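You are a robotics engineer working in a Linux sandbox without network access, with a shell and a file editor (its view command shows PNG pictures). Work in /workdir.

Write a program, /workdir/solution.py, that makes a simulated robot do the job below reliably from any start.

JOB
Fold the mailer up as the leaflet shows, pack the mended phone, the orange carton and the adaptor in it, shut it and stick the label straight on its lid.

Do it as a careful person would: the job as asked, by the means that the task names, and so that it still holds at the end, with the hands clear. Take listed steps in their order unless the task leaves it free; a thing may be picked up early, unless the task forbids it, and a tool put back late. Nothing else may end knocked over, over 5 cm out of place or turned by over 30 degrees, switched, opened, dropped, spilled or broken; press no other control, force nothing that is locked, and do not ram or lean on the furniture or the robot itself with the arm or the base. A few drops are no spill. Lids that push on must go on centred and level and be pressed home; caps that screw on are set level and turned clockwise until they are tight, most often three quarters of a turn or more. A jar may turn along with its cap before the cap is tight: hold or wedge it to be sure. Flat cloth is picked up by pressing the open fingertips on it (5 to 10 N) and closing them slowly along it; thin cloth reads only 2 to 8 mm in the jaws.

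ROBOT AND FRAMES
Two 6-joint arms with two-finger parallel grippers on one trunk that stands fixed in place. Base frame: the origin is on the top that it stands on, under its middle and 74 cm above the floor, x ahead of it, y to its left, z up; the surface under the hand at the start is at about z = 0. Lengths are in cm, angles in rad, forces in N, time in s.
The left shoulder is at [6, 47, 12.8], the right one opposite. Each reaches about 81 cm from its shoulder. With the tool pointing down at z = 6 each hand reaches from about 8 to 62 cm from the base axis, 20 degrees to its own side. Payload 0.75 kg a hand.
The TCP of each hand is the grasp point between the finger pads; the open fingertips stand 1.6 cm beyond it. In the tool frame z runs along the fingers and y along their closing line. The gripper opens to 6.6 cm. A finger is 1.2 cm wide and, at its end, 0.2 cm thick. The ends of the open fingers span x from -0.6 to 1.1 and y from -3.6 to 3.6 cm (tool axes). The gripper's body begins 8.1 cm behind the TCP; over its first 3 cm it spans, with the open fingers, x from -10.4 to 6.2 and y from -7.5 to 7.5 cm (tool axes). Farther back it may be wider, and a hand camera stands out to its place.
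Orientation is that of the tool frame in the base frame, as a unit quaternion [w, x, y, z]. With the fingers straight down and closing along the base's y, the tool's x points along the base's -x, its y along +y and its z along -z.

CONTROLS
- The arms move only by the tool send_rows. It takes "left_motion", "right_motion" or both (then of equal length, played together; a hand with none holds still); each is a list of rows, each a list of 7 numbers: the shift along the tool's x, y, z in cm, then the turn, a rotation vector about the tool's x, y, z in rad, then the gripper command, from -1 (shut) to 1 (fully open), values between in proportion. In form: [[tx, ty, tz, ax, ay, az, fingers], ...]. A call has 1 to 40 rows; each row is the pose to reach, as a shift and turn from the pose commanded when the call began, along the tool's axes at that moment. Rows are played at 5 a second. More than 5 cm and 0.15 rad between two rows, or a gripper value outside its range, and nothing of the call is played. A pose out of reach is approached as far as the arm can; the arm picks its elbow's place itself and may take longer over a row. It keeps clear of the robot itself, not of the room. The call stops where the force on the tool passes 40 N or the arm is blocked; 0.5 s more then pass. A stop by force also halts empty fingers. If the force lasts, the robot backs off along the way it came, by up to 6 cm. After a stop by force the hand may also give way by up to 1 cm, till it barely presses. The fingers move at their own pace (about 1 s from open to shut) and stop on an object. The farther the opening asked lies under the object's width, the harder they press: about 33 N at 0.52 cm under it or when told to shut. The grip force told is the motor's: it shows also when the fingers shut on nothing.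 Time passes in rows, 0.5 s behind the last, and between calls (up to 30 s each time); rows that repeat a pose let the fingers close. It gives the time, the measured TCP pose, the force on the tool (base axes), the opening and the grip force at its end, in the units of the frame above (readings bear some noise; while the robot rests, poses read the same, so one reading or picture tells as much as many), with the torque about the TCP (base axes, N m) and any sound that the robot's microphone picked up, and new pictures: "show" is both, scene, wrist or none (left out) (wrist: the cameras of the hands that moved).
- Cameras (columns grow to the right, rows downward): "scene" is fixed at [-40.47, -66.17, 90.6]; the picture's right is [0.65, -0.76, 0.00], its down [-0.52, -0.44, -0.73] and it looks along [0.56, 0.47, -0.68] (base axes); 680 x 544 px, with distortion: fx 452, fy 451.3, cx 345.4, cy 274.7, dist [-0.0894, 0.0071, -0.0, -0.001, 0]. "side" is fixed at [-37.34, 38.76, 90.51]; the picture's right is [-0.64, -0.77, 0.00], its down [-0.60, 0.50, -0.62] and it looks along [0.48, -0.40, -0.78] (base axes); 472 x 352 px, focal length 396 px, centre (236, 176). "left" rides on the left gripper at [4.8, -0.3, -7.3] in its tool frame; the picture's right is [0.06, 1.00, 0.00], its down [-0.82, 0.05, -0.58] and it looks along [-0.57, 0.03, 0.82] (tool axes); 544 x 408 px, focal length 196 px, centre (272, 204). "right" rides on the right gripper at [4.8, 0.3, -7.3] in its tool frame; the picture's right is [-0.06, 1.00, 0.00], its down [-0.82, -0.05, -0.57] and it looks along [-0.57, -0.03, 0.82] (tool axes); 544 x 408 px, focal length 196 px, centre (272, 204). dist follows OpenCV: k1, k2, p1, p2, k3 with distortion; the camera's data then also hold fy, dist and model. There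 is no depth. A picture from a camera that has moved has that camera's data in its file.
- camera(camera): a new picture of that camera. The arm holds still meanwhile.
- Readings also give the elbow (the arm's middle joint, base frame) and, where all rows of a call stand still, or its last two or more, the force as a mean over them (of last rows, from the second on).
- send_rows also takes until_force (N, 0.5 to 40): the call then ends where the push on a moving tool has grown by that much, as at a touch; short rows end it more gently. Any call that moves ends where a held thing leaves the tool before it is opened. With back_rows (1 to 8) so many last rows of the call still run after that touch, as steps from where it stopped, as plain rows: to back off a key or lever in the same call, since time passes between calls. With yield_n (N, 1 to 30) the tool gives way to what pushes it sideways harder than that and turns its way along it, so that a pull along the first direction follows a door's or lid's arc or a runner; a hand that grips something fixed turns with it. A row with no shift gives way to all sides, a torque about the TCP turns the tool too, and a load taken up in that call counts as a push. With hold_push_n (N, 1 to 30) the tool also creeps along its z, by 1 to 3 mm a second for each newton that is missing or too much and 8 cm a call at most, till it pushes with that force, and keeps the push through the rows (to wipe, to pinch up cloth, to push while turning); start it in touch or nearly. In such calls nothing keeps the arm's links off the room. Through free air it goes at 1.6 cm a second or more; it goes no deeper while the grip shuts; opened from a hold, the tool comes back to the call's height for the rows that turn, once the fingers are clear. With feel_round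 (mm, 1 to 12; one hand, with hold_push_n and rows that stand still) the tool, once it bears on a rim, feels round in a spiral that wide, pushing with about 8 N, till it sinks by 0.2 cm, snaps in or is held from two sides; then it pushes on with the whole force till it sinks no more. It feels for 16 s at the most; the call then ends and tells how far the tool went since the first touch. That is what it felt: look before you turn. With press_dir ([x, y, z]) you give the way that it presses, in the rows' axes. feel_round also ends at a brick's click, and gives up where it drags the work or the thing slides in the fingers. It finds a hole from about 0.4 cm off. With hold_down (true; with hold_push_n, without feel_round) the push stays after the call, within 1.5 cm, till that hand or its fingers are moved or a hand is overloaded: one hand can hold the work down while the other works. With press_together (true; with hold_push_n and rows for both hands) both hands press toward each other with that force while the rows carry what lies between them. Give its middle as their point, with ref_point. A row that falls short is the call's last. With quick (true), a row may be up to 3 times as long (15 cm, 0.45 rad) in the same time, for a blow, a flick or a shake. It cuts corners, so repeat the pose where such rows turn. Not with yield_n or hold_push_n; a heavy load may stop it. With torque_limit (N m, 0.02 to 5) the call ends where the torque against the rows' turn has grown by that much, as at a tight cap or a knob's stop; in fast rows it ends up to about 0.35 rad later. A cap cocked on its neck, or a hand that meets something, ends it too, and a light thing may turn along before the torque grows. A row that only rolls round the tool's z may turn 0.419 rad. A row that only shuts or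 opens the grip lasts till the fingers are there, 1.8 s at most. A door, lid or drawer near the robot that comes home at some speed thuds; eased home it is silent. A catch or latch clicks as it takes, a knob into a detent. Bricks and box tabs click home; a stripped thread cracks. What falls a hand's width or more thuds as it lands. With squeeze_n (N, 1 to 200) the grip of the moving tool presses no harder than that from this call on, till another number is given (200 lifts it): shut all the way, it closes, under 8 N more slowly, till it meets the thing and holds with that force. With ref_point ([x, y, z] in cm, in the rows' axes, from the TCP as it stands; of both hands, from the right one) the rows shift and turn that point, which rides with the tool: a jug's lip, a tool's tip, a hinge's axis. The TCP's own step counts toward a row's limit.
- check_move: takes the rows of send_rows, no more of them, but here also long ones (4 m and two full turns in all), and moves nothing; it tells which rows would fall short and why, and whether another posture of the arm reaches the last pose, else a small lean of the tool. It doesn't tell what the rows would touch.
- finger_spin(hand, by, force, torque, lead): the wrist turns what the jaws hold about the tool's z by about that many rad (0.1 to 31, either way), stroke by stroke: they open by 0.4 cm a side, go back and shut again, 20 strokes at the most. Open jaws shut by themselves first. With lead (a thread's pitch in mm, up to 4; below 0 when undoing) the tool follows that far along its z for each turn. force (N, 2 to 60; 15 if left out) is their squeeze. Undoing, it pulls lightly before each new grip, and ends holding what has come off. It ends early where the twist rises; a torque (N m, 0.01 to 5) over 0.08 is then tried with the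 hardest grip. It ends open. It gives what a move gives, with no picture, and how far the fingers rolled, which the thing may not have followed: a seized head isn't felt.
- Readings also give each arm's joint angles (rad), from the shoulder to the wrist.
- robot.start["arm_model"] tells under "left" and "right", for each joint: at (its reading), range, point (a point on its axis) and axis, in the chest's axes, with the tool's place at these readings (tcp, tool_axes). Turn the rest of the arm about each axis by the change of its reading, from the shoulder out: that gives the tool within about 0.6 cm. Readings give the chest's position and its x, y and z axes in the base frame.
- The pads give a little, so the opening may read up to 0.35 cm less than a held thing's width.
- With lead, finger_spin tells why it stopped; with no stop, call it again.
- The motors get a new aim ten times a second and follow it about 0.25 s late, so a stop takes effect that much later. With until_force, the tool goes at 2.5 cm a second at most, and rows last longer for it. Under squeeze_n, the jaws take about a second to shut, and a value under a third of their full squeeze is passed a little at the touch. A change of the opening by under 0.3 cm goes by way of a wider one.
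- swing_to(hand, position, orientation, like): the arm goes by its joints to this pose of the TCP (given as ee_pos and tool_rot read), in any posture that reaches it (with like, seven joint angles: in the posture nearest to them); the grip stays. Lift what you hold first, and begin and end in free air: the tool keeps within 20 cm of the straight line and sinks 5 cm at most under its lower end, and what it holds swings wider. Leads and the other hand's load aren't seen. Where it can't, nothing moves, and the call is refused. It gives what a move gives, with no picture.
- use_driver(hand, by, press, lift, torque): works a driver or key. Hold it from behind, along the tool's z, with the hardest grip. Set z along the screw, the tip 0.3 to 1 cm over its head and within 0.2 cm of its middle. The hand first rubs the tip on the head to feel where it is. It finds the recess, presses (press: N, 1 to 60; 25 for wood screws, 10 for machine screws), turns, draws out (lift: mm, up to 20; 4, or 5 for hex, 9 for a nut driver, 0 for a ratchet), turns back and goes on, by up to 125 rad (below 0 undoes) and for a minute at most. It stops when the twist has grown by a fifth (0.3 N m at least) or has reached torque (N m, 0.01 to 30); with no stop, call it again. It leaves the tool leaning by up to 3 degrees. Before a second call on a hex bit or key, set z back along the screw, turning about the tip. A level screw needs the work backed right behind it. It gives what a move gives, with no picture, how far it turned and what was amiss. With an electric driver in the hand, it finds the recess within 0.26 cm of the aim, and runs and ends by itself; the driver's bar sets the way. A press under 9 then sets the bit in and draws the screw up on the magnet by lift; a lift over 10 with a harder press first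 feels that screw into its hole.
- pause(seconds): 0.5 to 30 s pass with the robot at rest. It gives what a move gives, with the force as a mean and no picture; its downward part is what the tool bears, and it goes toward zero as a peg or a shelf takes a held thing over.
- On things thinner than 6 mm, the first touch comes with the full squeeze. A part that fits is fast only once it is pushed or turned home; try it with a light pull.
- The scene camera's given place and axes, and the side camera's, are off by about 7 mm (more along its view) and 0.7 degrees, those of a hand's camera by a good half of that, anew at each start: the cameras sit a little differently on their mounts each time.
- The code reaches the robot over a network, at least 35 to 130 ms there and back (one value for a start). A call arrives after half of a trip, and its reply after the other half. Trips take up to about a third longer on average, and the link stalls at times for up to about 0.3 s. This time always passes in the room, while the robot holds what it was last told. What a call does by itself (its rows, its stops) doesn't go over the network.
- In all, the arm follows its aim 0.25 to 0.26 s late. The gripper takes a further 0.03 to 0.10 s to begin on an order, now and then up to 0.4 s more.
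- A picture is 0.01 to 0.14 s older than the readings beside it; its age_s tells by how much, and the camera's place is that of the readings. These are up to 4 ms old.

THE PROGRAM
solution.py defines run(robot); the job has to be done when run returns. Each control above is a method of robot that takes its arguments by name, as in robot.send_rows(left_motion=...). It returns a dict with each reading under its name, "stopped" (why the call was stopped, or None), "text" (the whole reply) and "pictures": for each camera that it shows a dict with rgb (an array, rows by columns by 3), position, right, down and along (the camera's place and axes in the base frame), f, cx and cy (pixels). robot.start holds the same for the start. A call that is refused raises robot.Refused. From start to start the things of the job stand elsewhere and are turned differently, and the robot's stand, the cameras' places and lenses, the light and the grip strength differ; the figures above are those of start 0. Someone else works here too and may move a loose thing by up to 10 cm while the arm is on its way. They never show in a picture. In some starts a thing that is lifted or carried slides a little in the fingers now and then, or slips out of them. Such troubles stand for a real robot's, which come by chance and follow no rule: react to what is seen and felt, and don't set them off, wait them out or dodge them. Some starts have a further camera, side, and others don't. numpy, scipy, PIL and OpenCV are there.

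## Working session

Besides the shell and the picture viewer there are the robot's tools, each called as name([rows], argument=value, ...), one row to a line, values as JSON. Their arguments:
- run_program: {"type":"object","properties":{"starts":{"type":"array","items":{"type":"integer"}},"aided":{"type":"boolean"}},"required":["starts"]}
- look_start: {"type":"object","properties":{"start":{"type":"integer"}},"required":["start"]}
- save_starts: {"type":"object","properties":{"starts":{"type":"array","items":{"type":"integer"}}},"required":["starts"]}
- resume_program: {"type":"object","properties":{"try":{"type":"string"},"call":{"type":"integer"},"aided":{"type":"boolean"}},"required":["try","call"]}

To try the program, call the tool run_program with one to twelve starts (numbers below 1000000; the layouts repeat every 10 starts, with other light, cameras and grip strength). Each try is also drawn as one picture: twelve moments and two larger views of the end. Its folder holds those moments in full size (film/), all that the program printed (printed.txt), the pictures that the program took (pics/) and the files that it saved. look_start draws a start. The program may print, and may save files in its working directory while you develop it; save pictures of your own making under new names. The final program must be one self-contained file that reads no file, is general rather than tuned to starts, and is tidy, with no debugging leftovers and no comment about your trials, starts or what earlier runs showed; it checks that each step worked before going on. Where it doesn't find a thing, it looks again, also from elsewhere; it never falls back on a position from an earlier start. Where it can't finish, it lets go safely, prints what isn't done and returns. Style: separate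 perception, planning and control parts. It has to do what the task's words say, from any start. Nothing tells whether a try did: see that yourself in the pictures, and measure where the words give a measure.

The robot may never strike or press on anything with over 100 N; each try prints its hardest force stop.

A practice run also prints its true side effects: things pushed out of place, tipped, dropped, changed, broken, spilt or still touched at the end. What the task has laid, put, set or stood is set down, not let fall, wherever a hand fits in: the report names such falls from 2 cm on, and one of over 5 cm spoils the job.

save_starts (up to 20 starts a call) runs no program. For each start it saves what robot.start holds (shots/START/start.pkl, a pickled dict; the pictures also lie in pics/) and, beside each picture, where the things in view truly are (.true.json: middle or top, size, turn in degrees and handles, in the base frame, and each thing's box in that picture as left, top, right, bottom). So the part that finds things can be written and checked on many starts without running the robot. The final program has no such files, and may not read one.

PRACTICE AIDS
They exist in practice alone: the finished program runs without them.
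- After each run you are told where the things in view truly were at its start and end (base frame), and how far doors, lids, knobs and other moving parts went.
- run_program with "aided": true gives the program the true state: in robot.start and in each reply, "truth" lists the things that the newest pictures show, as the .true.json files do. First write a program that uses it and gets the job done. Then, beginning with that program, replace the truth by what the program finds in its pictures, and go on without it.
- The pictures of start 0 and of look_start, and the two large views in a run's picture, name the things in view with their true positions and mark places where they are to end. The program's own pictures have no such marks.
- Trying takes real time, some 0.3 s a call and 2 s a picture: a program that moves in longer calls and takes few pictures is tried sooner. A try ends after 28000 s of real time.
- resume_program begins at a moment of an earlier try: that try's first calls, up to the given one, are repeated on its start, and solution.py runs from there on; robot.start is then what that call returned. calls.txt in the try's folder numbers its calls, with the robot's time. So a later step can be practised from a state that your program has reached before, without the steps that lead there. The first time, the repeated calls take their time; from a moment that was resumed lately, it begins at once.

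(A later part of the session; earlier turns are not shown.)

```bash
cd /workdir; for n in 21 22 23 24 25 26 27 28 29 30 31 32 33 34 35 36 37 38 39 40 41 42; do echo "#### e$n"; cat dev/e$n.py; done | cut -c1-260 | head -230
```

```text
#### e21
def run(robot):
    rig,S=load_state(robot,'027_start2/state_b.pkl'); B=S['B']; L,R=rig.left,rig.right
    gap=3; A=stance(180,35,-90); F=Pose((0,-np.sign(A[:,1]@-EX)*gap/2,0))
    def P(u,z): return B@Pose((u,-6,z),A)@F
    def Q(phi,r=5.5): return P(-6.15-r*cosd(phi),.15+r*sind(phi))
    def tell(t,n='front',c='left'): rig.look(c); print(t,NOW[n][0],rig.reply['clock'],round(time.time()-T0),end=' | ')
    rig.move(R,(P(-15,4),gap),P(-14.5,.7),P(-12.3,.7),speed=10)
    lift(rig,L,6); hold(rig,L,B,.8,1,st(L,50,35,-50),1.6); now=5
    for top,dwell in((117,0),(117,1),(117,1),(117,2),(117,2),(137,0),(137,1),(137,1)):
        rig.move(R,*[Q(a) for a in np.linspace(now,top,7)],speed=10)
        for k in range(dwell): rig.take(rig.robot.pause(seconds=30))
        tell('top'); now=55
        rig.move(R,*[Q(a) for a in np.linspace(top,now,5)],speed=10); tell('rest'); print()
    for k in range(4): rig.take(rig.robot.pause(seconds=30)); tell('later')
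    save_state(rig,'a',B=B)
#### e22
def run(robot):
    rig,S=load_state(robot,'027_start2/state_b.pkl'); B=S['B']; L,R=rig.left,rig.right
    gap=3; A=stance(180,35,-90); F=Pose((0,-np.sign(A[:,1]@-EX)*gap/2,0))
    def P(u,z): return B@Pose((u,-5,z),A)@F
    def Q(phi,r=5.5): return P(-6.15-r*cosd(phi)-.2*sind(phi),.15+r*sind(phi)-.2*cosd(phi))
    def tell(t): rep(rig,R,t,B); see(rig,t,'left')
    rig.move(R,(P(-15,4),gap),P(-14.5,.7),P(-12.3,.7),speed=10)
    lift(rig,L,6); hold(rig,L,B,2.5,2,st(L,60,35,-60),1.6); now=5
    for top in (135,150,162,175):
        rig.move(R,*[Q(a) for a in np.linspace(now,top,7)],speed=8)
        tell(f'top {top}'); now=65
        rig.move(R,*[Q(a) for a in np.linspace(top,now,5)],speed=10); tell('rest'); print()
    rig.take(rig.robot.pause(seconds=30)); tell('later')
    save_state(rig,'a',B=B)
#### e23
def roll_point(hand,a,s,u=0):
    side='L' if hand.side>0 else 'R'
    n='outer' if s<7.1 else 'inner'
    return panel_poses({'outer'+side:a[0],'top'+side:a[1],'inner'+side:a[2]})[n+side]@vec(u,hand.side*(10.3+s),-.05)
def run(robot):
    rig,S=load_state(robot,'027_start2/state_b.pkl'); B=S['B']; L,R=rig.left,rig.right
    h=L; out=h.side*EY; u=-3.5
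    def A(t,az=90,cam=180): return sc(h,az,t,cam)
    def tell(t,c='scene'): rep(rig,h,t,B); see(rig,t,c)
    def go(*ws,speed=8): assert rig.move(h,*inB(B,ws),speed=speed)
    lift(rig,L,8); go(Pose((0,20,10),A(30)),fat(vec(u,26.3,4),A(45),4,out),speed=15)
    hold(rig,R,B,8.7,-3,st(R,90,20,-90),1,via=[B@Pose((-15,-8,10),stance(180,8,-90)),B@Pose((-5,-10,10),st(R,90,20,0))])
    go(fat(vec(u,25.8,.3),A(45),4,out),fat(vec(u,24,.3),A(45),4,out)); tell('under')
    lift(rig,R,6); hold2(rig,R,B,-1,-3,st(R,90,38,0),depth=.6); tell('held')
    save_state(rig,'a',B=B)
    for ws in ((10,0,13.7,45,4,u),(25,4,13.2,45,4,u),(45,8,12.6,45,4,-3),(60,11,12.4,45,4,-2),(75,15,12.3,45,4,-1),(88,20,12.3,45,4,0)),((90,28,12.3,42,4,0),):
        go(*[fat(roll_point(h,(a,k,k),s,uu),A(t),g,out) for a,k,s,t,g,uu in ws]); tell('up')
    go(fat(roll_point(h,(90,34,34),12.3),A(30),0,out),*[fat(roll_point(h,(90,a,a),12.3),A(t),g,-out) for a,t,g in((42,10,0),(47,0,2),(49,0,6.4))]); tell('over')
    for a,g in((60,5.2),(72,3.6),(82,2.4),(90,1.3),(90,0)):
        p=roll_point(h,(90,a,a),12.3); p=p+out*(.5 if g==0 else 0)
        go(fat(p,A(0),g,-out),speed=4); tell(f'down {a}','left')
    go((B.inv()@h.goal,4)); tell('open'); go((B.inv()@h.goal).shifted(10*EZ)); tell('away')
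#### e24
def run(robot):
    rig,S=load_state(robot,'021_start2/state_a.pkl'); B=S['B']; L,R=rig.left,rig.right
    def tell(h,t,c='scene'): rep(rig,h,t,B); see(rig,t,c)
    def go(h,*ws,speed=8): assert rig.move(h,*inB(B,ws),speed=speed)
    rig.play({h:h.line([h.goal.shifted(8*EZ)],15) for h in(L,R)}); go(R,Pose((-14,-8,8),stance(180,10,-90)),speed=20)
    hold(rig,L,B,8.7,-3.5,st(L,85,35,-85),1.6)
    # poke
    v=-6; edge=vec(-13.25,v,0); A=stance(180,8,-90); gap=5; pre=1.8
    def P(d,z,phi=0): return fat(hinge(vec(6.15,0,0),EY,phi)@edge-EX*d+EZ*z,A,gap,-EX)
    def where(): p=(B.inv()@R.tip).p-(P(0,0)[0].p); return round(-p[0],2),round(p[2],2)
    for top in (30,48):
        go(R,P(1.2,2),P(.9,.7),speed=15); go(R,P(.9,-.4),speed=3); d,z0=where()
        go(R,P(-pre*.8,z0-.1),speed=2); d,z=where(); print(z0,d,z)
        go(R,*[P(d-pre*(1 if a<32 else .4),z0,a) for a in np.arange(6,top+1,6)],speed=10); tell(R,'poked','left')
        go(R,*[P(d+.2*k,z0,top*(1-k/8)) for k in range(1,5)],P(1.5,z0,top*.35),speed=10); tell(R,'rest','left')
        print(full())
    # front
    gap=3; A=stance(180,35,-90)
    def P(u,z): return fat(vec(u,-6,z),A,gap,-EX)
    def Q(phi,r=5.5): return P(-6.15-r*cosd(phi)-.2*sind(phi),.15+r*sind(phi)-.2*cosd(phi))
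    go(R,P(-15,6),P(-14.5,.7),P(-11.9,.7),speed=10)
    lift(rig,L,7); hold(rig,L,B,2.5,2,st(L,60,35,-60),1); tell(R,'held')
    go(R,*[Q(a) for a in np.linspace(5,160,12)]); tell(R,'top','left')
    go(R,*[Q(a) for a in np.linspace(160,60,7)],P(-12,10),speed=12); tell(R,'rest','left')
    save_state(rig,'a',B=B)
#### e25
def run(robot):
    rig,S=load_state(robot,'039_start2/state_a.pkl'); B=true_pose(); L,R=rig.left,rig.right
    def tell(h,t,c='scene'): rep(rig,h,t,B); see(rig,t,c)
    def go(h,*ws,speed=8): assert rig.move(h,*inB(B,ws),speed=speed)
    A=sc(R,180,10,0)
    go(R,Pose((-10,-8,12),sc(R,180,10,90)),Pose((-5,-6,12),A),speed=15)
    lift(rig,L,10); go(L,Pose((12,18,12),st(L,90,45,0)),speed=15)
    hold2(rig,R,B,-2.3,-3,A,depth=.7,gap=5); tell(R,'held'); B=true_pose(); phi=NOW['back'][0]
    G=['back','backearL','lid','wingL']
    def T(phi,r,v,az,t,e=0): return behind({'back':phi},G,6.15+r,v,st(L,az,t,0),e)
    t0=Pose((20.3,14.4,.6),st(L,90,52,0)); print(t0.p)
    go(L,(t0.shifted(vec(0,3,3)),0),t0.shifted(vec(0,3,0)),t0); tell(L,'under')
    save_state(rig,'a',B=B)
    for ws in (((22,13.9,14.4,90,56),(35,13.9,14.1,80,62)),((50,13.5,13.3,65,72),(65,12,12,55,72)),((80,9,8,55,62),(95,6,6,55,52)),((108,6,5.5,52,48),(120,6,5,50,45)),((135,6,5,45,42),(155,6,5,45,42))):
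        go(L,*[T(*w) for w in ws]); tell(L,f'phi {ws[-1][0]}')
    go(L,*[T(a,6,5,50,45) for a in (130,110,90)],T(70,6,6,60,62),T(60,7,18,75,62)); tell(L,'rest')
    save_state(rig,'b',B=B)
#### e26
def run(robot):
    begin(robot,'021_start2/state_a.pkl'); L,R=C.L,C.R
    C.rig.play({h:h.line([h.goal.shifted(8*EZ)],15) for h in(L,R)}); go(R,Pose((-14,-8,8),stance(180,10,-90)),speed=20)
    s_poke(); s_precrease(); mark('a'); s_back(); mark('b'); s_front(); mark('c')
#### e27
def run(robot):
    begin(robot,'042_start2/state_b.pkl'); L,R=C.L,C.R
    s_front(); mark('a')
    lift(C.rig,L,5); park(L); upd()
    press(R,0,-5,sc(R,90,35,90),.8,6.4); upd(); mark('b')
    s_ear(L,'front'); upd(); s_ear(L,'back'); mark('c')
#### e28
def run(robot):
    begin(robot,'043_start2/state_c.pkl'); L,R=C.L,C.R
    lift(C.rig,R,5); s_under(L)
    press(R,-1,-3,sc(R,90,38,90),.7,6.4); upd(); mark('a')
    h=L; out=EY; u=-3.5
    def A(t,az=90,cam=180): return sc(h,az,t,cam)
    for ws in ((10,0,13.7,45,4,u),(25,4,13.2,45,4,u),(45,8,12.6,45,4,-3),(60,11,12.4,45,4,-2),(75,15,12.3,45,4,-1),(88,20,12.3,45,4,0)),((90,28,12.3,45,4,0),):
        go(h,*[fat(roll_point(h,(a,k,k),s,uu),A(t),g,out) for a,k,s,t,g,uu in ws]); tell(h,'up')
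    mark('b')
#### e29
def run(robot):
    begin(robot,'044_start2/state_b.pkl'); L,R=C.L,C.R
    h=L; out=EY
    def A(t,az=90,cam=180): return sc(h,az,t,cam)
    def P(o,a,t,g,f,s=12.3): return fat(roll_point(h,(o,a,a),s),A(t),g,f*out)
    go(h,P(98,26,45,4,1),P(98,32,40,2,1)); tell(h,'a','left')
    go(h,P(96,38,25,0,1),P(94,44,10,0,-1)); tell(h,'b','left')
    go(h,P(92,50,0,2,-1),P(90,53,0,6.4,-1)); tell(h,'over'); mark('a')
    for a,g in((62,5.2),(72,3.6),(82,2.4),(90,1.3)):
        go(h,P(90,a,0,g,-1),speed=4); tell(h,f'down {a}','left')
    mark('b')
    go(h,(Pose((0,9.9,2.2),A(0)),0),speed=4); tell(h,'shut','left'); tell(h,'shut'); mark('c')
#### e30
def run(robot):
    begin(robot,'046_start2/state_a.pkl'); L,R=C.L,C.R
    for t in (0,10,30,60):
        go(R,*[QF(a,5.7) for a in np.linspace(135,156,4)]); tell(R,'top','right')
        for k in range(t//10): C.rig.take(C.rig.robot.pause(seconds=10))
        if t: tell(R,'top','right')
        go(R,*[QF(a) for a in np.linspace(150,62,6)],speed=12); tell(R,f'rest {t}','right'); C.B=true_pose()
        if t<60: go(R,*[QF(a) for a in np.linspace(62,135,6)],speed=12)
    mark('b')
#### e31
def run(robot):
    begin(robot,'049_start2/state_a.pkl'); L,R=C.L,C.R
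    lift(C.rig,L,3); press(L,0,3,sc(L,90,35,90),12,6.4); upd()
    s_kick(R,'back'); upd(); mark('a')
    press(R,0,-4.5,sc(R,90,38,90),12,6.4); lift(C.rig,L,5); upd(); mark('b')
    s_ear(L,'back'); upd(); s_ear(L,'front'); upd(); mark('c')
#### e32
def run(robot):
    begin(robot,'052_start2/state_a.pkl'); L,R=C.L,C.R
    press(R,-2,-7.5,sc(R,100,25,0),8); lift(C.rig,L,5); travel(L,Pose((2,24,16),sc(L,90,40,90))); slide(R,-2,-4,sc(R,100,20,0)); upd(); mark('b')
    s_ear(L,'back'); upd(); s_ear(L,'front'); upd(); mark('c')
#### e33
def run(robot):
    begin(robot,'060_start2/state_d.pkl'); L,R=C.L,C.R; upd()
    A=turn(EY,-5)@sc(L,90,0,0)
    for u in (-1,):
        go(L,(Pose((u,9.85,9),A),0),Pose((u,9.85,7.5),A))
        for f in (5,10,20,28):
            L.push=-f*EZ; go(L,here(L),here(L)); brief(L,f'f {f}','left'); print(C.rig.reply['text'][-0:0],[k for k in C.rig.reply if 'sound' in k])
        lift(C.rig,L,4); brief(L,'off','left')
    C.rig.take(C.rig.robot.pause(seconds=10)); brief(L,'off','left'); print(C.rig.reply['text']); mark('a')
#### e34
def run(robot):
    begin(robot,'062_start2/state_c.pkl'); L,R=C.L,C.R
    s_roll(R,88); mark('c'); s_ungrip(L); park(L); park(R); upd(); tell(R,'done'); mark('d')
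#### e35
def run(robot):
    begin(robot,'063_start2/state_c.pkl'); L,R=C.L,C.R
    upd(); s_wing(R); mark('a')
#### e36
def run(robot):
    begin(robot,'065_start2/state_a.pkl'); L,R=C.L,C.R
    upd(); s_hold(R); s_ungrip(L); upd(); s_wing(L); mark('a'); upd(); s_tuck(L); mark('b'); rig=C.rig; rig.look('left'); rig.look('right')
#### e37
def run(robot):
    begin(robot,'066_start2/state_b.pkl'); L,R=C.L,C.R
    s_ungrip(R); park(R); upd()
    for n,k in zip(PUT,'abc'): s_pack(L,n); mark(k)
#### e38
def run(robot):
    begin(robot,'067_start2/state_a.pkl'); L,R=C.L,C.R; h=L
    travel(h,Pose((12,22,12),tool_axes(-EZ,vec(-1,1,0))),6.2,Pose())
    for az in (-90,-45):
     d=vec(cosd(az),sind(az),0); side=np.cross(EZ,d)
     for cam,cn in((side,'tan+'),(-side,'tan-'),(-d,'in')):
      for lean in (0,15,30):
        out=[]
        for z in (.5,5,10):
            rows=[]; rs=np.arange(27,7.9,-.5); q=h.wanted; qs=[]
            A=turn(side,lean)@tool_axes(-EZ,cam)
            for r in rs:
                G=Pose(vec(6,47,z)+d*r,A); q=h.model.joints_for(G,q); qs.append(q)
                step=h.aim.inv()@h.chain.forward(q); rows.append([*step.p.tolist(),*logm(step.R).tolist(),.9])
            txt=robot.check_move(left_motion=rows)['text']; m=re.search(r'\(row (\d+): ([^;]*)',txt)
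            if not m: out.append('ok'); continue
            k=int(m.group(1))-1; out.append(f"r{rs[k]} g{Room({}).gaps(arm_balls(h.model,qs[k],6.2))['robot']:.1f} q2,3,5={qs[k][[1,2,4]]} {m.group(2)[-12:]}")
        print(az,cn,lean,*out,sep=' | ')
#### e39
def run(robot):
    begin(robot,'067_start2/state_a.pkl'); L,R=C.L,C.R
    s_nudge(L,'orange carton')
    for n,k in zip(list(PUT)[1:],'bc'): s_pack(L,n); mark(k)
#### e40
def run(robot):
    begin(robot,'070_start2/state_c.pkl'); L,R=C.L,C.R
    s_shut(L); mark('a')
#### e41
def run(robot):
    begin(robot,'071_start2/state_a.pkl'); L,R=C.L,C.R; h=R; rig=C.rig
    upd(); park(L)
    t=TRUTH['label']; C.F=F=flat_pose(*t['centre'][:2],t['yaw']+90,7.5)
    def P(x,z,e=78,g=6.6): T,g=fat(vec(x,0,z),label_axes(0,e,-1),g,-EX); return F@T,g
    travel(h,*P(-5.2,4),Pose()); lab(h,'above')
    assert rig.move(h,P(-5.2,-.9),speed=4); lab(h,'down')
    for x,z in((-4.6,-.9),(-4.2,-.5),(-3.8,.2),(-3.2,.7),(-2.6,1)):
        assert rig.move(h,P(x,z),speed=3); lab(h,f'{x} {z}')
    mark('a')
    assert rig.move(h,P(-2.6,1,78,3),P(-2.6,1,78,1),P(-2.6,1,78,0),P(-2.6,1,78,0),speed=3); lab(h,'pinch')
    for x,z in((-2,3),(-1,5),(1,7),(2,10)):
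        assert rig.move(h,P(x,z,78,0),speed=3); lab(h,f'{x} {z}')
    rig.look('scene'); mark('b')
#### e42
def run(robot):
    begin(robot,'072_start2/state_b.pkl'); L,R=C.L,C.R; h=R; rig=C.rig; C.F=C.B
    def P(u,z,e=42,g=0): return fat(vec(u,0,7.15+z),label_axes(0,e,-1),g,-EZ)
    rig.move(h,h.goal.shifted(5*EZ))
```

```bash
cd /workdir; cat off.py; cat mk.sh; cat mont.py; python3 -c "
import json;d=json.load(open('shots/2/pics/000_scene.true.json'));
for t in d['things']: print(t)
print([k for k in d])"; nproc; python3 --version; python3 -c "import cv2,scipy,numpy;print(cv2.__version__,scipy.__version__,numpy.__version__)"
```

```text
import glob,pickle
exec(''.join(open(f).read() for f in sorted(glob.glob('/workdir/src/[0-4]*.py'))+['/workdir/dev/dbg.py','/workdir/dev/col.py']))
START=pickle.load(open('/workdir/shots/2/start.pkl','rb'))
HH={n:Hand(START,n) for n in HANDS}
def ik(n,T):
    h=HH[n]; best=None
    for roll in(0,2,-2):
        q=h.model.joints_for(T,h.joints*[1,1,1,0,1,0]+[0,0,0,0,0,roll]); q=np.r_[q[:3],wrap(q[3],2*np.pi),q[4],wrap(q[5],2*np.pi)]
        m=np.minimum(q-h.chain.limits[:,0],h.chain.limits[:,1]-q).min()-10*np.abs(h.model.tip(q).minus(T)).max()
        if best is None or m>best[1]+1e-3: best=q,m
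    return best
def best_stances(h,B,ways,azs=range(0,360,20),tilts=(12,22,32,42,52),cams=range(-180,180,30),want=1.8,smooth=.4,skip=8):
    """ways: (label, A->(tip,gap) or None, room in base frame)"""
    cand=[(a,t,c) for a in azs for t in tilts for c in cams]; layers=[]
    for lab,f,room in ways:
        rows=[]
        for c in cand:
            w=f(sc(h,*c))
            if w is None: continue
            cl=room.clearance(hand_balls(B@w[0],w[1])[skip:])
            if cl>-.3: rows.append((cl,c,w))
        rows.sort(key=lambda r:-min(r[0],want+1)); out=[]
        for cl,c,w in rows[:900]:
            q=h.posture(B@w[0])
            if q is not None: out.append((max(0,want-cl)**2+20*max(0,.35-joint_margin(h.chain,q))**2,c,w,q))
        layers.append(out)
    cost=np.array([r[0] for r in layers[0]]); back=[]
    for a,b in zip(layers,layers[1:]):
        D=cost[:,None]+smooth*cdist([r[3] for r in a],[r[3] for r in b])**2; back.append(D.argmin(0)); cost=D.min(0)+[r[0] for r in b]
    k=[cost.argmin()]
    for bk in back[::-1]: k.insert(0,bk[k[0]])
    for (lab,f,room),l,i in zip(ways,layers,k): r=l[i]; print(lab,r[1],r[3],gp(room,B@r[2][0],r[2][1],skip))
def sweep(h,Bs,items,skip=6):
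    """items: (label,T,gap,angles,without,balls(B))"""
    qs=[None]*len(Bs)
    for lab,T,gap,ang,wo,hb in items:
        ms=[]
        for i,B in enumerate(Bs):
            q=h.posture(B@T) if qs[i] is None else h.model.joints_for(B@T,qs[i]); qs[i]=q
            ms.append('--' if q is None else f'{joint_margin(h.chain,q):.2f}')
        B=Bs[0]; print(lab,T.p,*ms,'|',gp(Room({},B,ang,[hb(B)] if hb else [],without=wo),B@T,gap,skip))
BS=[flat_pose(22,-6,0),flat_pose(19,-3,0),flat_pose(27,-8,0)]
def holder(n,u,v,stn,gap=6.4):
    o=HH[n]; return lambda B: arm_balls(o.model,o.posture(B@Pose((u,v,.3),sc(o,*stn))),gap)
def table(t,x): t=np.array(t,float); return [np.interp(x,t[:,0],c) for c in t.T[1:]]
exec(open('/workdir/dev/steps.py').read())
def best_hold(o,Bs,scenes,us=(-3,-1.5,0),vs=(2,4.5,7),top=5,z=.4,azs=range(60,200,20),tilts=(0,15,25,35,45)):
    """scenes: (angles, worker balls in mailer frame or None); v is towards the holder's side"""
    rooms=[]
    for a,b in scenes:
        r=Room({},Pose(),a,without=['base']); r.balls=b if b is not None else np.array([[0,0,99,1.]]); rooms.append(r)
    res=[]
    for u in us:
      for v in vs:
        for az in azs:
          for t in tilts:
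            for cam in range(-180,180,30):
                T=Pose((u,o.side*v,z),sc(o,az,t,cam)); b=hand_balls(T,0)[8:]; worst=9
                for r in rooms:
                    g=r.gaps(b); g.pop('table'); worst=min(worst,min(g.values()))
                    if worst<.3: break
                else: res.append((worst,u,v,az,t,cam,T))
    res.sort(key=lambda r:-r[0]); n=0
    for r in res:
        qs=[o.posture(B@r[6]) for B in Bs]
        if all(q is not None for q in qs):
            m=min(joint_margin(o.chain,q) for q in qs)
            if m>.25:
                print(round(r[0],2),r[1:6],round(m,2)); n+=1
                if n>=top: break
TRAY={'front':87,'back':85,'outerL':90,'outerR':90,'topL':85,'topR':85,'innerL':95,'innerR':95,'frontearL':90,'frontearR':90,'backearL':90,'backearR':90}
#!/bin/sh
cd /workdir; cat src/[0-5]*.py dev/dbg.py dev/steps.py "$@" > solution.py
import sys,cv2,numpy as np
# usage: mont.py out cols scale files...
out,cols,sc=sys.argv[1],int(sys.argv[2]),float(sys.argv[3])
ims=[]
for f in sys.argv[4:]:
    im=cv2.imread(f); im=cv2.resize(im,None,fx=sc,fy=sc,interpolation=cv2.INTER_CUBIC if sc>1 else cv2.INTER_AREA)
    cv2.putText(im,f.split('/')[-1][:-4],(4,14),0,0.5,(0,255,255),1); ims.append(im)
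H=max(i.shape[0] for i in ims); W=max(i.shape[1] for i in ims)
rows=(len(ims)+cols-1)//cols
M=np.zeros((rows*H,cols*W,3),np.uint8)
for k,i in enumerate(ims): M[k//cols*H:k//cols*H+i.shape[0],k%cols*W:k%cols*W+i.shape[1]]=i
cv2.imwrite(out,M)
{'name': 'mailer', 'centre': [19.9, -4.8, 0.2], 'size': [20.6, 12.3, 0.3], 'yaw': -102.0, 'tilt': 0, 'foot_top_z': [0.0, 0.3], 'box': [293, 242, 355, 304]}
{'name': 'mended phone', 'centre': [6.2, 21.9, 0.8], 'size': [4.8, 11.4, 1.6], 'yaw': -108.0, 'tilt': 0, 'foot_top_z': [0.0, 1.6], 'box': [227, 221, 262, 239]}
{'name': 'mailer inside', 'top': [20.3, -4.9, 0.3], 'size': [16.2, 9.6], 'yaw': -102.0}
{'name': 'orange carton', 'centre': [6.2, 33.3, 0.8], 'size': [4.6, 6.6, 1.6], 'yaw': -110.0, 'tilt': 0, 'foot_top_z': [0.0, 1.6], 'box': [215, 200, 238, 216]}
{'name': 'adaptor', 'centre': [27.7, 23.9, 1.1], 'size': [3.8, 6.4, 2.1], 'yaw': -108.0, 'tilt': 0, 'foot_top_z': [0.0, 2.1], 'box': [289, 195, 310, 208]}
{'name': 'label', 'centre': [24.0, -46.6, 7.5], 'size': [6.0, 9.0, 0.0], 'yaw': -78.0, 'tilt': 0, 'foot_top_z': [7.4, 7.6], 'box': [397, 339, 438, 374]}
{'name': 'mailer lid', 'centre': [38.7, -8.9, 0.2], 'moves': 'turns', 'axis': [-0.21, -0.98, 0.0], 'pivot': [32.9, -7.7, 0.2], 'now': -0.0, 'shut_open': [90.0, 0.0], 'box': [381, 230, 415, 281]}
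{'name': 'mailer back wall', 'centre': [29.4, -6.9, 0.2], 'moves': 'turns', 'axis': [-0.21, -0.98, 0.0], 'pivot': [25.9, -6.1, 0.2], 'now': -0.0, 'shut_open': [90.0, 0.0], 'box': [333, 237, 356, 293]}
{'name': 'mailer right lid wing', 'centre': [36.2, -20.5, 0.2], 'handles': [[36.8, -23.5, 0.2]], 'moves': 'turns', 'axis': [-0.98, 0.21, 0.0], 'pivot': [36.6, -17.9, 0.2], 'now': 0.0, 'shut_open': [90.0, 0.0], 'box': [380, 275, 414, 296]}
{'name': 'mailer right back ear', 'centre': [26.6, -19.3, 0.2], 'handles': [[25.7, -21.4, 0.2]], 'moves': 'turns', 'axis': [-0.98, 0.21, 0.0], 'pivot': [27.4, -16.7, 0.2], 'now': 0.0, 'shut_open': [90.0, 0.0], 'box': [356, 288, 380, 304]}
{'name': 'mailer tuck flap', 'centre': [47.7, -10.9, 0.2], 'handles': [[50.1, -11.4, 0.2]], 'moves': 'turns', 'axis': [-0.21, -0.98, 0.0], 'pivot': [44.6, -10.2, 0.2], 'now': -0.0, 'shut_open': [90.0, 0.0], 'box': [393, 228, 432, 273]}
{'name': 'mailer left lid wing', 'centre': [41.3, 2.6, 0.2], 'handles': [[43.1, 5.1, 0.2]], 'moves': 'turns', 'axis': [0.98, -0.21, 0.0], 'pivot': [40.5, 0.1, 0.2], 'now': 0.0, 'shut_open': [90.0, 0.0], 'box': [356, 222, 390, 236]}
{'name': 'mailer left inner wall', 'centre': [24.6, 16.3, 0.2], 'handles': [[25.1, 18.9, 0.2]], 'moves': 'turns', 'axis': [0.98, -0.21, 0.0], 'pivot': [23.8, 12.9, 0.2], 'now': 0.0, 'shut_open': [90.0, 0.0], 'box': [283, 210, 324, 234]}
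{'name': 'mailer right outer wall', 'centre': [17.0, -18.4, 0.2], 'moves': 'turns', 'axis': [-0.98, 0.21, 0.0], 'pivot': [17.7, -14.9, 0.2], 'now': 0.0, 'shut_open': [90.0, 0.0], 'box': [314, 293, 356, 324]}
{'name': 'mailer left back ear', 'centre': [32.0, 5.6, 0.2], 'handles': [[32.1, 7.8, 0.2]], 'moves': 'turns', 'axis': [0.98, -0.21, 0.0], 'pivot': [31.6, 2.8, 0.2], 'now': 0.0, 'shut_open': [90.0, 0.0], 'box': [328, 225, 354, 242]}
{'name': 'mailer left wall top', 'centre': [23.7, 12.5, 0.2], 'moves': 'turns', 'axis': [0.98, -0.21, 0.0], 'pivot': [23.7, 12.2, 0.2], 'now': 0.0, 'shut_open': [90.0, 0.0], 'box': [288, 224, 325, 235]}
['time_s', 'things']
2
Python 3.13.15
4.12.0 1.16.1 2.3.5
```

```bash
cd /workdir; cat dev/e42.py; cat dev/col.py | head -30; ls runs/073_start2 runs/073_start2/pics | head -40; python3 mont.py pics/a.png 4 0.6 shots/{0,1,3,5,6,7,8,9}/pics/000_scene.png
```

```text
def run(robot):
    begin(robot,'072_start2/state_b.pkl'); L,R=C.L,C.R; h=R; rig=C.rig; C.F=C.B
    def P(u,z,e=42,g=0): return fat(vec(u,0,7.15+z),label_axes(0,e,-1),g,-EZ)
    rig.move(h,h.goal.shifted(5*EZ))
    load=ball_row((0,0,1),(0,0,6),3,4)
    travel(h,*P(-1.6,8),load=load); lab(h,'above')
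    AL=sc(L,60,30,150)
    travel(L,Pose((2.5,2,14),AL),0); lab(L,'L')
    for a in (42,36,25,12,5):
        go(h,P(4.4-8.2*cosd(a),8.2*sind(a)),speed=3); lab(h,a)
    go(L,Pose((2.5,0,9),AL)); go(L,Pose((2.5,0,7.4),AL),speed=3); L.push=-8*EZ; go(L,here(L),here(L)); lab(L,'L press')
    mark('a')
    go(h,P(-3.8,.7,42,2),P(-3.8,.7,42,2),speed=3); lab(h,'open')
    for u,z in((-4.6,.7),(-5.6,.9),(-8,2)):
        go(h,P(u,z,42,2),speed=3); lab(h,u)
    go(h,P(-8,8,60,2)); park(h); lab(L,'R gone')
    L.push=-5*EZ; go(L,Pose((-4,0,7.2),AL),speed=3); lab(L,'wiped'); lift(rig,L,8); lab(L,'end'); rig.look('scene'); print(mstate()); mark('b')
from scipy.spatial import ConvexHull, cKDTree
def _surf(P,step=.35):
    P=np.array(P,float); out=[]
    for a,b,c in P[ConvexHull(P).simplices]:
        n=int(max(np.linalg.norm(b-a),np.linalg.norm(c-a),np.linalg.norm(c-b))/step)+1
        i,j=np.meshgrid(np.arange(n+1),np.arange(n+1)); m=i+j<=n
        out.append(a+np.outer(i[m]/n,b-a)+np.outer(j[m]/n,c-a))
    X=np.vstack(out); return X[np.unique(np.round(X/(step*.5)).astype(int),axis=0,return_index=True)[1]]
def _loft(*secs): return [(x,y,-d) for d,x0,x1,y0,y1 in secs for x in(x0,x1) for y in(y0,y1)]
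FING=[_loft((0,-.5,.5,0,.23),(5.8,-2.3,1.9,.42,2.2),(8,-2.8,2.4,.58,2.6)),_loft((5.8,0,2.4,.42,2.2),(6.7,0,3.3,.5,2.5),(8,0,2.8,.58,2.6)),_loft((8,-2,2.4,.6,2.5),(9.75,-2,2.4,.6,2.5))]
BODY=[_loft((9.75,-2.2,2.6,-7.5,7.5),(12.7,-2.2,3.2,-7.5,7.5)),_loft((9.75,-3.3,3.2,-2,2),(25,-3.3,3.3,-2.6,2.6)),_loft((8.7,4.6,5.6,-1,1),(9.7,2,6.2,-1,1),(10.7,4.6,5.6,-1,1)),
      _loft((11.7,-9.8,-8,-2.3,2.3),(13,-10.6,-3,-2.3,2.3),(15.5,-10.6,-3,-2.3,2.3),(16.5,-8,-6,-2.3,2.3))]
_F=np.vstack([_surf(p,.25) for p in FING]); _B=np.vstack([_surf(p,.5) for p in BODY])
def cloud(gap):
    f=_F+[0,gap/2,0]; f=np.vstack([f,f*[1,-1,1]])
    return dict(tip=f[f[:,2]>-1.5],fing=f[f[:,2]<=-1.5],body=_B)
def poly_dist(X,O):
    p=X[:,:2]; d=np.full(len(p),1e9); ins=np.zeros(len(p),bool)
    for a,b in zip(O[:,:2],np.roll(O[:,:2],-1,0)):
        e=b-a; t=np.clip((p-a)@e/(e@e),0,1); d=np.minimum(d,np.linalg.norm(p-a-t[:,None]*e,axis=1))
        if a[1]!=b[1]: ins^=((a[1]>p[:,1])!=(b[1]>p[:,1]))&(p[:,0]<a[0]+(p[:,1]-a[1])*e[0]/e[1])
    dz=np.abs(X[:,2]-CARD/2)-CARD/2
    return np.where(ins,dz,np.hypot(d,np.maximum(dz,0)))
def clear(T,gap,ang,other=None,B=None,parts=('tip','fing','body')):
    """T: tip pose in the mailer frame"""
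    P=panel_poses(ang); C=cloud(gap); s=[]
    for k in parts:
        X=T@C[k]; d={n:poly_dist(P[n].inv()@X,OUTLINES[n]).min() for n in P}; d['table']=X[:,2].min()
        if B is not None: d['pole']=np.hypot(*(B@X)[:,:2].T).min()-4.7
        if other is not None: d['OTHER']=cKDTree(other[0]@np.vstack(list(cloud(other[1]).values()))).query(X[::3])[0].min()
runs/073_start2:
calls.txt
film
film.png
pics
printed.txt
solution.py
state_a.pkl
state_b.pkl

runs/073_start2/pics:
520_scene.json
520_scene.png
523_right.json
523_right.png
525_left.json
525_left.png
527_right.json
527_right.png
529_right.json
529_right.png
531_right.json
531_right.png
533_right.json
533_right.png
535_right.json
535_right.png
539_left.json
539_left.png
541_right.json
541_right.png
543_right.json
543_right.png
545_right.json
545_right.png
547_right.json
547_right.png
550_left.json
550_left.png
552_left.json
```

View /workdir/pics/a.png

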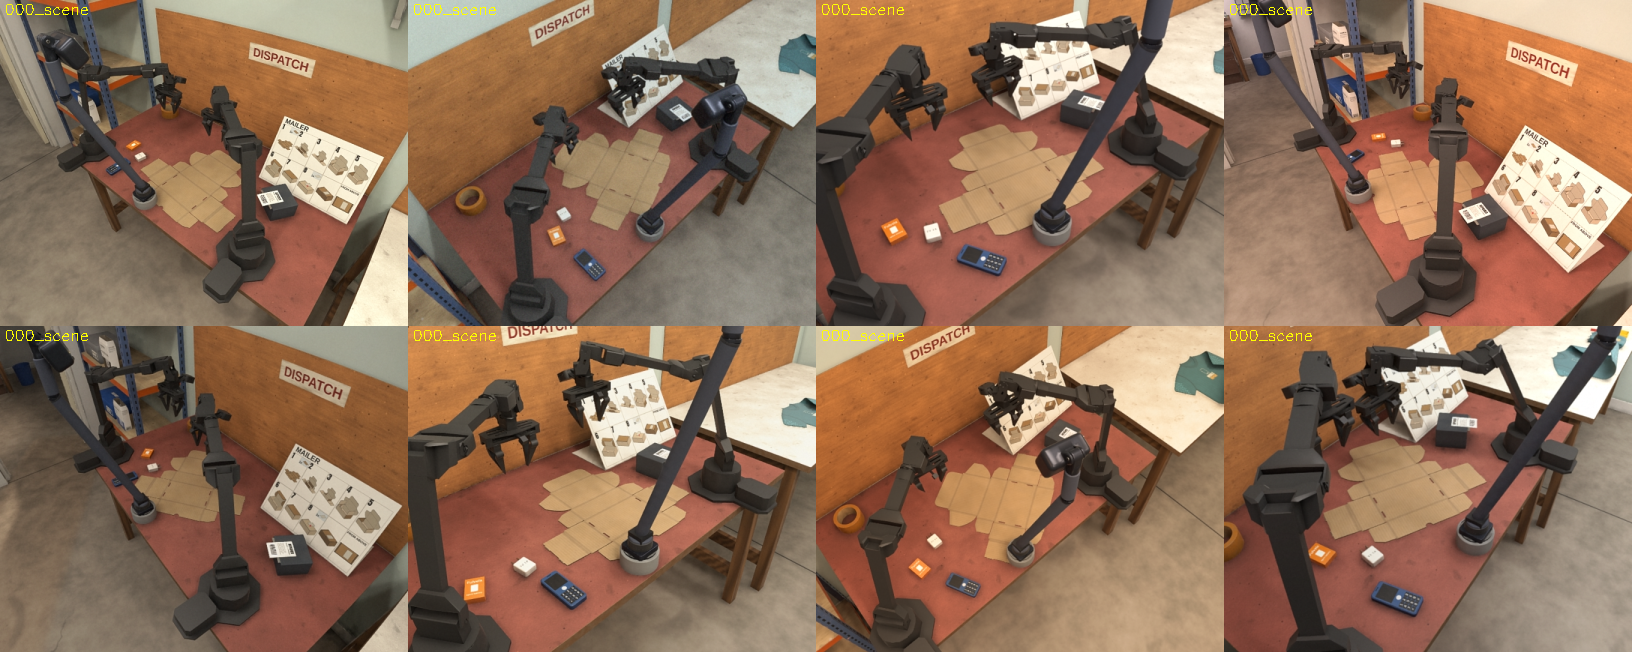

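```bash
cd /workdir; for r in 053 059 060 061 062; do echo "## $r"; awk '/^def run\(robot\)/{f=1} f' runs/${r}_start2/solution.py | cut -c1-240; done; cut -c1-200 runs/062_start2/printed.txt | tail -30; cat lay.py | head -40
```

```text
## 053
def run(robot):
    begin(robot,'052_start2/state_a.pkl'); L,R=C.L,C.R
    press(R,-2,-7.5,sc(R,100,25,0),8); lift(C.rig,L,5); travel(L,Pose((2,24,16),sc(L,90,40,90))); slide(R,-2,-4,sc(R,100,20,0)); upd(); mark('b')
    s_ear(L,'back'); upd(); s_ear(L,'front'); upd(); mark('c')
## 059
def run(robot):
    begin(robot,'054_start2/state_a.pkl'); L,R=C.L,C.R
    R.push=vec(3,0,-10); go(R,PW(R,95,6),PW(R,95,6)); upd(); brief(L,'a')
    go(L,*[roll_pose(L,*w) for w in ROLL[:6]])
    go(L,*[curl_pose(L,*w) for w in CURL[:7]],speed=5); mark('b')
    R.push=vec(0,0,-10); go(R,PW(R,88,6),PW(R,88,6)); brief(L,'b')
    for r in (CURL[7:9],*[[w] for w in CURL[9:]]):
        go(L,*[curl_pose(L,*w) for w in r],speed=5); brief(L,str(r[-1]),'left')
    mark('c')
    go(L,(here(L),0),here(L),here(L),speed=4); brief(L,'shut','left')
    go(L,(here(L),4),here(L).shifted(9*EZ)); brief(L,'open','left'); brief(L,'open');  mark('d')
## 060
def run(robot):
    begin(robot,'059_start2/state_c.pkl'); L,R=C.L,C.R
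    A=turn(EY,-5)@sc(L,90,0,0)
    def P(z,g): return fat(vec(-1.2,10.5,z),A,g,EY)
    go(L,P(2.6,3.2),P(1.0,3.5),speed=4); brief(L,'low','left')
    go(L,P(1.0,2.2),P(1.0,1.0),speed=4); brief(L,'sq','left')
    go(L,(P(1.0,1.0)[0],0),speed=4); brief(L,'sq0','left')
    for z in (1.5,2.0,2.5,1.5,1.0):
        go(L,(P(z,1.0)[0],0),speed=4); brief(L,f'z {z}','left')
    go(L,(here(L),4),here(L).shifted(9*EZ)); brief(L,'open','left'); brief(L,'open');  mark('d')
## 061
def run(robot):
    begin(robot,'060_start2/state_d.pkl'); L,R=C.L,C.R; upd()
    A=turn(EY,-5)@sc(L,90,0,0)
    for u in (-1,):
        go(L,(Pose((u,9.85,9),A),0),Pose((u,9.85,7.5),A))
        for f in (5,10,20,28):
            L.push=-f*EZ; go(L,here(L),here(L)); brief(L,f'f {f}','left'); print(C.rig.reply['text'][-0:0],[k for k in C.rig.reply if 'sound' in k])
        lift(C.rig,L,4); brief(L,'off','left')
    C.rig.take(C.rig.robot.pause(seconds=10)); brief(L,'off','left'); print(C.rig.reply['text']); mark('a')
## 062
def run(robot):
    begin(robot,'061_start2/state_a.pkl'); L,R=C.L,C.R
    s_ungrip(R); travel(R,Pose((-2,-24,16),sc(R,90,30,90))); upd(); s_grip(L); s_shift(L,flat_pose(22,3,0)); L.push=-10*EZ; go(L,here(L),here(L)); mark('a')
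    s_ear(R,'back'); s_ear(R,'front'); upd(); mark('b')
    s_under(R); mark('c'); s_roll(R,88); s_ungrip(L); park(L); park(R); upd(); tell(R,'done'); mark('d')
shifted err [ 0.  -0.1  0. ] F [  3. -10.  -3.] w 0.25 outer=90 top=81 inner=98 front=86 back=84 frontear=90 backear=90 [22.2, 3.0, 0.2] 0.0 0
STATE a call 241 clock 372.6 real 67
ear 105 r goal [ 2.08 -9.39  3.44] err [ 0.23 -0.05  0.04] [ 0.  -0.  -0.2] F [-4.  -7.7  2. ] w 0.0
  == ear 105 back=84 backearR=102 wingL=8? innerL=98 backearL=90? topL=81 outerL=90 front=85 frontearL=90 frontearR=-58? | mailer [22.2, 3.1, 0.3] -1.0 tilt 1
rest r goal [  4.78 -15.97   5.15] err [ 0.01  0.1  -0.12] [0.1 0.2 0.1] F [ 7.7  7.2 -5.8] w 0.0
  == rest back=84? backearR=54 wingL=8? innerL=98 backearL=90? topL=81 outerL=90 front=85 frontearL=90 frontearR=-58? | mailer [22.2, 3.1, 0.2] -1.0 tilt 1
ear 170 r goal [ 5.05 -5.87  3.23] err [-0.26  0.11  0.04] [0.  0.2 0.2] F [ -3.  -10.2   1.5] w 0.0
  == ear 170 back=84 backearR=170 wingL=8? innerL=98 backearL=90? topL=81 outerL=90 front=85 frontearL=90 frontearR=-58? | mailer [22.2, 3.2, 0.2] -1.0 tilt 0
rest r goal [  0.93 -12.86   5.86] err [-0.01  0.14 -0.05] [-0.2  0.   0. ] F [ 1.  -0.5 -6.8] w 0.0
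  == rest back=84? backearR=95 wingL=8? innerL=98 backearL=90? topL=81 outerL=90 front=85 frontearL=90 frontearR=-58 | mailer [22.2, 3.2, 0.2] -1.0 tilt 0
ear 170 r goal [-4.88 -5.9   3.25] err [ 0.2  -0.    0.12] [ 0.1 -0.2 -0.1] F [ -2.8 -10.1   0. ] w 0.0
  == ear 170 back=84? backearR=95 wingL=8? innerL=98 backearL=90 topL=81 outerL=90 front=85 frontearL=90 frontearR=160 | mailer [22.2, 3.2, 0.2] -1.0 tilt 0
rest r goal [ -2.61 -12.84   6.2 ] err [-0.1   0.07  0.11] [-0.   0.1 -0. ] F [-0.2  0.9 -7. ] w 0.0
  == rest back=84? backearR=95 wingL=8? innerL=98 backearL=90? topL=81 outerL=90 front=85 frontearL=90 frontearR=89 | mailer [22.2, 3.2, 0.2] -1.0 tilt 0
STATE b call 263 clock 416.9 real 169
lifted err [ 0.  -0.1 -0. ] F [ 1. -1. -8.] w 0.25 outer=90 top=81 inner=98 front=85 back=84 frontear=90 backear=90 [22.7, 2.9, 3.3] 0.0 2
STATE c call 268 clock 423.2 real 183
a err [ 0.5 -0.2 -0. ] F [ -2. -11.   3.] w 4.1 outer=0 top=5 inner=5 front=86 back=84 frontear=89 backear=95 [22.5, 3.8, 0.2] 1.0 0
b err [0.1 0.1 0.4] F [ 4. 11.  2.] w 6.59 outer=90 top=42 inner=13 front=86 back=84 frontear=91 backear=95 [22.7, 4.1, 0.2] 2.0 0
c err [-0.1 -0.  -0.1] F [-0.  1.  5.] w 3.5 outer=89 top=89 inner=72 front=86 back=84 frontear=90 backear=90 [22.7, 4.1, 0.2] 2.0 0
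sq err [-0.1  0.3  0. ] F [ 3. 17. -0.] w 0.84 outer=90 top=70 inner=110 front=86 back=84 frontear=90 backear=90 [22.7, 4.1, 0.2] 2.0 0
open err [0.1 0.  0. ] F [ 1.  0. -6.] w 2.98 outer=90 top=69 inner=109 front=87 back=84 frontear=90 backear=90 [22.6, 4.1, 0.2] 1.0 0
press err [-0.1 -0.4 -0.5] F [ 4.  5. 30.] w 0.0 outer=89 top=51 inner=64 front=87 back=84 frontear=89 backear=90 [22.6, 4.1, 0.2] 1.0 0
done r goal [  2.8  -34.15  27.  ] err [ 0.08 -0.06  0.11] [ 0.2 -0.1  0.2] F [6.3 5.7 5. ] w 0.0
  == done back=84? backearR=90? wingL=8 innerL=98 outerR=51? backearL=90 topL=81 topR=48 innerR=64? outerL=90 front=87? frontearL=90? frontearR=89? | mailer [22.6, 4.1, 0.2] 1.0 tilt 0
STATE d call 291 clock 457.0 real 259
import json,glob,pickle
exec(open('src/00_head.py').read()); exec(open('src/10_model.py').read())
ims=[]
for n in range(10):
    T={}
    for s in (n,n+10):
      for f in glob.glob(f'shots/{s}/**/*.true.json',recursive=True):
        d=json.load(open(f)); d=d if isinstance(d,list) else d.get('things',d)
        for t in d: T.setdefault(t['name'],t)
    if n==0: print({k:{a:b for a,b in v.items() if a!='box'} for k,v in T.items() if not k.startswith('mailer ')})
    sc=3.6; im=np.full((int(85*sc),int(125*sc),3),255,np.uint8)
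    def px(P): P=np.atleast_2d(P); return np.round(np.c_[(62-P[:,1])*sc,(68-P[:,0])*sc]).astype(np.int32)
    m=T['mailer']; M=flat_pose(*m['centre'][:2],m['yaw']+90)
    for o in OUTLINES.values(): cv2.polylines(im,[px(M@o)],True,(60,110,160),1,cv2.LINE_AA)
    for k,t in T.items():
        if k.startswith('mailer'): continue
        c=t.get('centre') or t.get('top'); s=t['size']; P=flat_pose(c[0],c[1],t['yaw'])
        cv2.polylines(im,[px(P@(np.array([[1,1,0],[1,-1,0],[-1,-1,0],[-1,1,0]])*s/2))],True,(200,0,0),1,cv2.LINE_AA)
    for c,r in(((0,0),4.7),((6,47),10),((6,-47),10)): cv2.circle(im,tuple(px(np.array(c))[0].tolist()),int(r*sc),(0,0,0),1)
    cv2.line(im,(0,int(8*sc)),(1000,int(8*sc)),(0,0,0))
    cv2.putText(im,f"{n}: {m['centre'][:2]} {m['yaw']+90:.0f}",(5,18),0,.5,(0,0,0)); cv2.rectangle(im,(0,0),(im.shape[1]-1,im.shape[0]-1),(0,0,0)); ims.append(im)
ims+= [ims[0]*0]*2
cv2.imwrite('pics/a.png',np.vstack([np.hstack(ims[i:i+3]) for i in range(0,12,3)]))
```

```bash
cd /workdir; python3 lay.py >/dev/null; for r in 054 055 056 057 058; do echo "## $r"; awk '/^def run\(robot\)/{f=1} f' runs/${r}_start2/solution.py | cut -c1-200 | head -5; done; grep -a "==" runs/053_start2/printed.txt | cut -c1-200;  grep -a "==" runs/054_start2/printed.txt | cut -c1-200 | head
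```

```text
## 054
def run(robot):
    begin(robot,'053_start2/state_c.pkl'); L,R=C.L,C.R
    press(L,-1,14,sc(L,90,30,30),8); lift(C.rig,R,4)
    th=NOW['front'][0]; W=lambda th,hh=5.3: PW(R,th,6,hh)
    travel(R,W(th,9),3); go(R,W(th)); go(R,(W(th),0),W(th),W(th)); lift(C.rig,L,3); upd()
## 055
def run(robot):
    begin(robot,'054_start2/state_b.pkl'); L,R=C.L,C.R
    go(L,straddle_pose(L,5.6,8,6.6))
    for w in STRADDLE:
        go(L,straddle_pose(L,*w),speed=4); tell(L,str(w),'left')
## 056
def run(robot):
    begin(robot,'054_start2/state_a.pkl'); L,R=C.L,C.R
    R.push=vec(3,0,-10); go(R,PW(R,95,6),PW(R,95,6)); upd(); brief(L,'a')
    for r in (ROLL[:6],ROLL[6:8],ROLL[8:11],ROLL[11:12]):
        go(L,*[roll_pose(L,*w) for w in r]); brief(L,str(r[-1]),'left')
## 057
def run(robot):
    begin(robot,'054_start2/state_a.pkl'); L,R=C.L,C.R
    R.push=vec(3,0,-10); go(R,PW(R,95,6),PW(R,95,6)); upd(); brief(L,'a')
    go(L,*[roll_pose(L,*w) for w in ROLL[:6]])
    for r in (CURL[:2],CURL[2:4],CURL[4:7],CURL[7:9],*[[w] for w in CURL[9:]]):
## 058
def run(robot):
    begin(robot,'054_start2/state_a.pkl'); L,R=C.L,C.R
    R.push=vec(3,0,-10); go(R,PW(R,95,6),PW(R,95,6)); upd(); brief(L,'a')
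    go(L,*[roll_pose(L,*w) for w in ROLL[:6]])
    for r in (CURL[:2],CURL[2:4],CURL[4:7],CURL[7:9],*[[w] for w in CURL[9:]]):
  == ear 105 back=83 backearR=-56? wingL=8 backearL=105 front=84 frontearR=-56 | mailer [26.9, -7.4, 0.2] 1.0 tilt 0
  == rest back=83 backearR=-52 wingL=8 backearL=57 front=84 frontearR=-56 | mailer [26.9, -7.4, 0.2] 1.0 tilt 0
  == ear 170 back=83 backearR=-52? wingL=8 backearL=160 front=84 frontearR=-59 | mailer [27.1, -7.7, 0.2] 0.0 tilt 0
  == rest back=83 backearR=-52? wingL=8 backearL=89 front=84 frontearR=-59 | mailer [27.1, -7.7, 0.2] 0.0 tilt 0
  == ear 170 back=83 backearR=-52 wingL=8? backearL=89 front=84 frontearL=160 frontearR=-58 | mailer [27.1, -7.7, 0.2] 0.0 tilt 0
  == rest back=83 backearR=-52? wingL=8 backearL=89 front=84 frontearL=89 frontearR=-58 | mailer [27.1, -7.7, 0.2] 0.0 tilt 0
  == lifted back=74 backearR=-52? wingL=8? backearL=89 front=68 frontearL=89 frontearR=-58 | mailer [27.5, -7.6, 2.5] 1.0 tilt 11
  == under back=71 backearR=-52? wingL=8? innerL=3 backearL=89 topL=3 outerL=4 front=91 frontearL=89 frontearR=-58 | mailer [27.4, -8.0, 0.5] 1.0 tilt 3
  == (45, 6, 12.8, 32, 30, 4, 1) back=71? backearR=-52? wingL=8 innerL=8 backearL=89 topL=9 outerL=42 front=91 frontearL=89 frontearR=-58 | mailer [27.4, -8.0, 0.4] 0.0 tilt 2
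  ==  back=71? backearR=-52? wingL=8 innerL=8 backearL=89 topL=9 outerL=42 front=91 frontearL=89 frontearR=-58 | mailer [27.4, -8.0, 0.4] 0.0 tilt 2
  == (90, 12, 12.5, 35, 25, 4, 1) back=71? backearR=-52? wingL=8 innerL=10 backearL=91 topL=12 outerL=90 front=90 frontearL=90 frontearR=-58 | mailer [27.4, -8.0, 0.4] 1.0 tilt 2
  ==  back=71? backearR=-52? wingL=8 innerL=10 backearL=91 topL=12 outerL=90 front=90 frontearL=90 frontearR=-58 | mailer [27.4, -8.0, 0.4] 1.0 tilt 2
  == (91, 28, 12.4, 33, 15, 4, 1) back=71? backearR=-52? wingL=8 innerL=14 backearL=94 topL=39 outerL=90 front=90 frontearL=90 frontearR=-58 | mailer [27.4, -8.1, 0.4] 0.0 tilt 2
  ==  back=71? backearR=-52? wingL=8 innerL=14 backearL=94 topL=39 outerL=90 front=90 frontearL=90 frontearR=-58 | mailer [27.4, -8.1, 0.4] 0.0 tilt 2
  == (91, 44, 12.3, 10, 0, 0, -1) back=76 backearR=-52? wingL=8? innerL=16 backearL=93 topL=67 outerL=88 front=90 frontearL=89 frontearR=-58 | mailer [27.4, -8.1, 0.3] 1.0 tilt 2
  ==  back=76 backearR=-52? wingL=8? innerL=16 backearL=93 topL=67 outerL=88 front=90 frontearL=89 frontearR=-58 | mailer [27.4, -8.1, 0.3] 1.0 tilt 2
```

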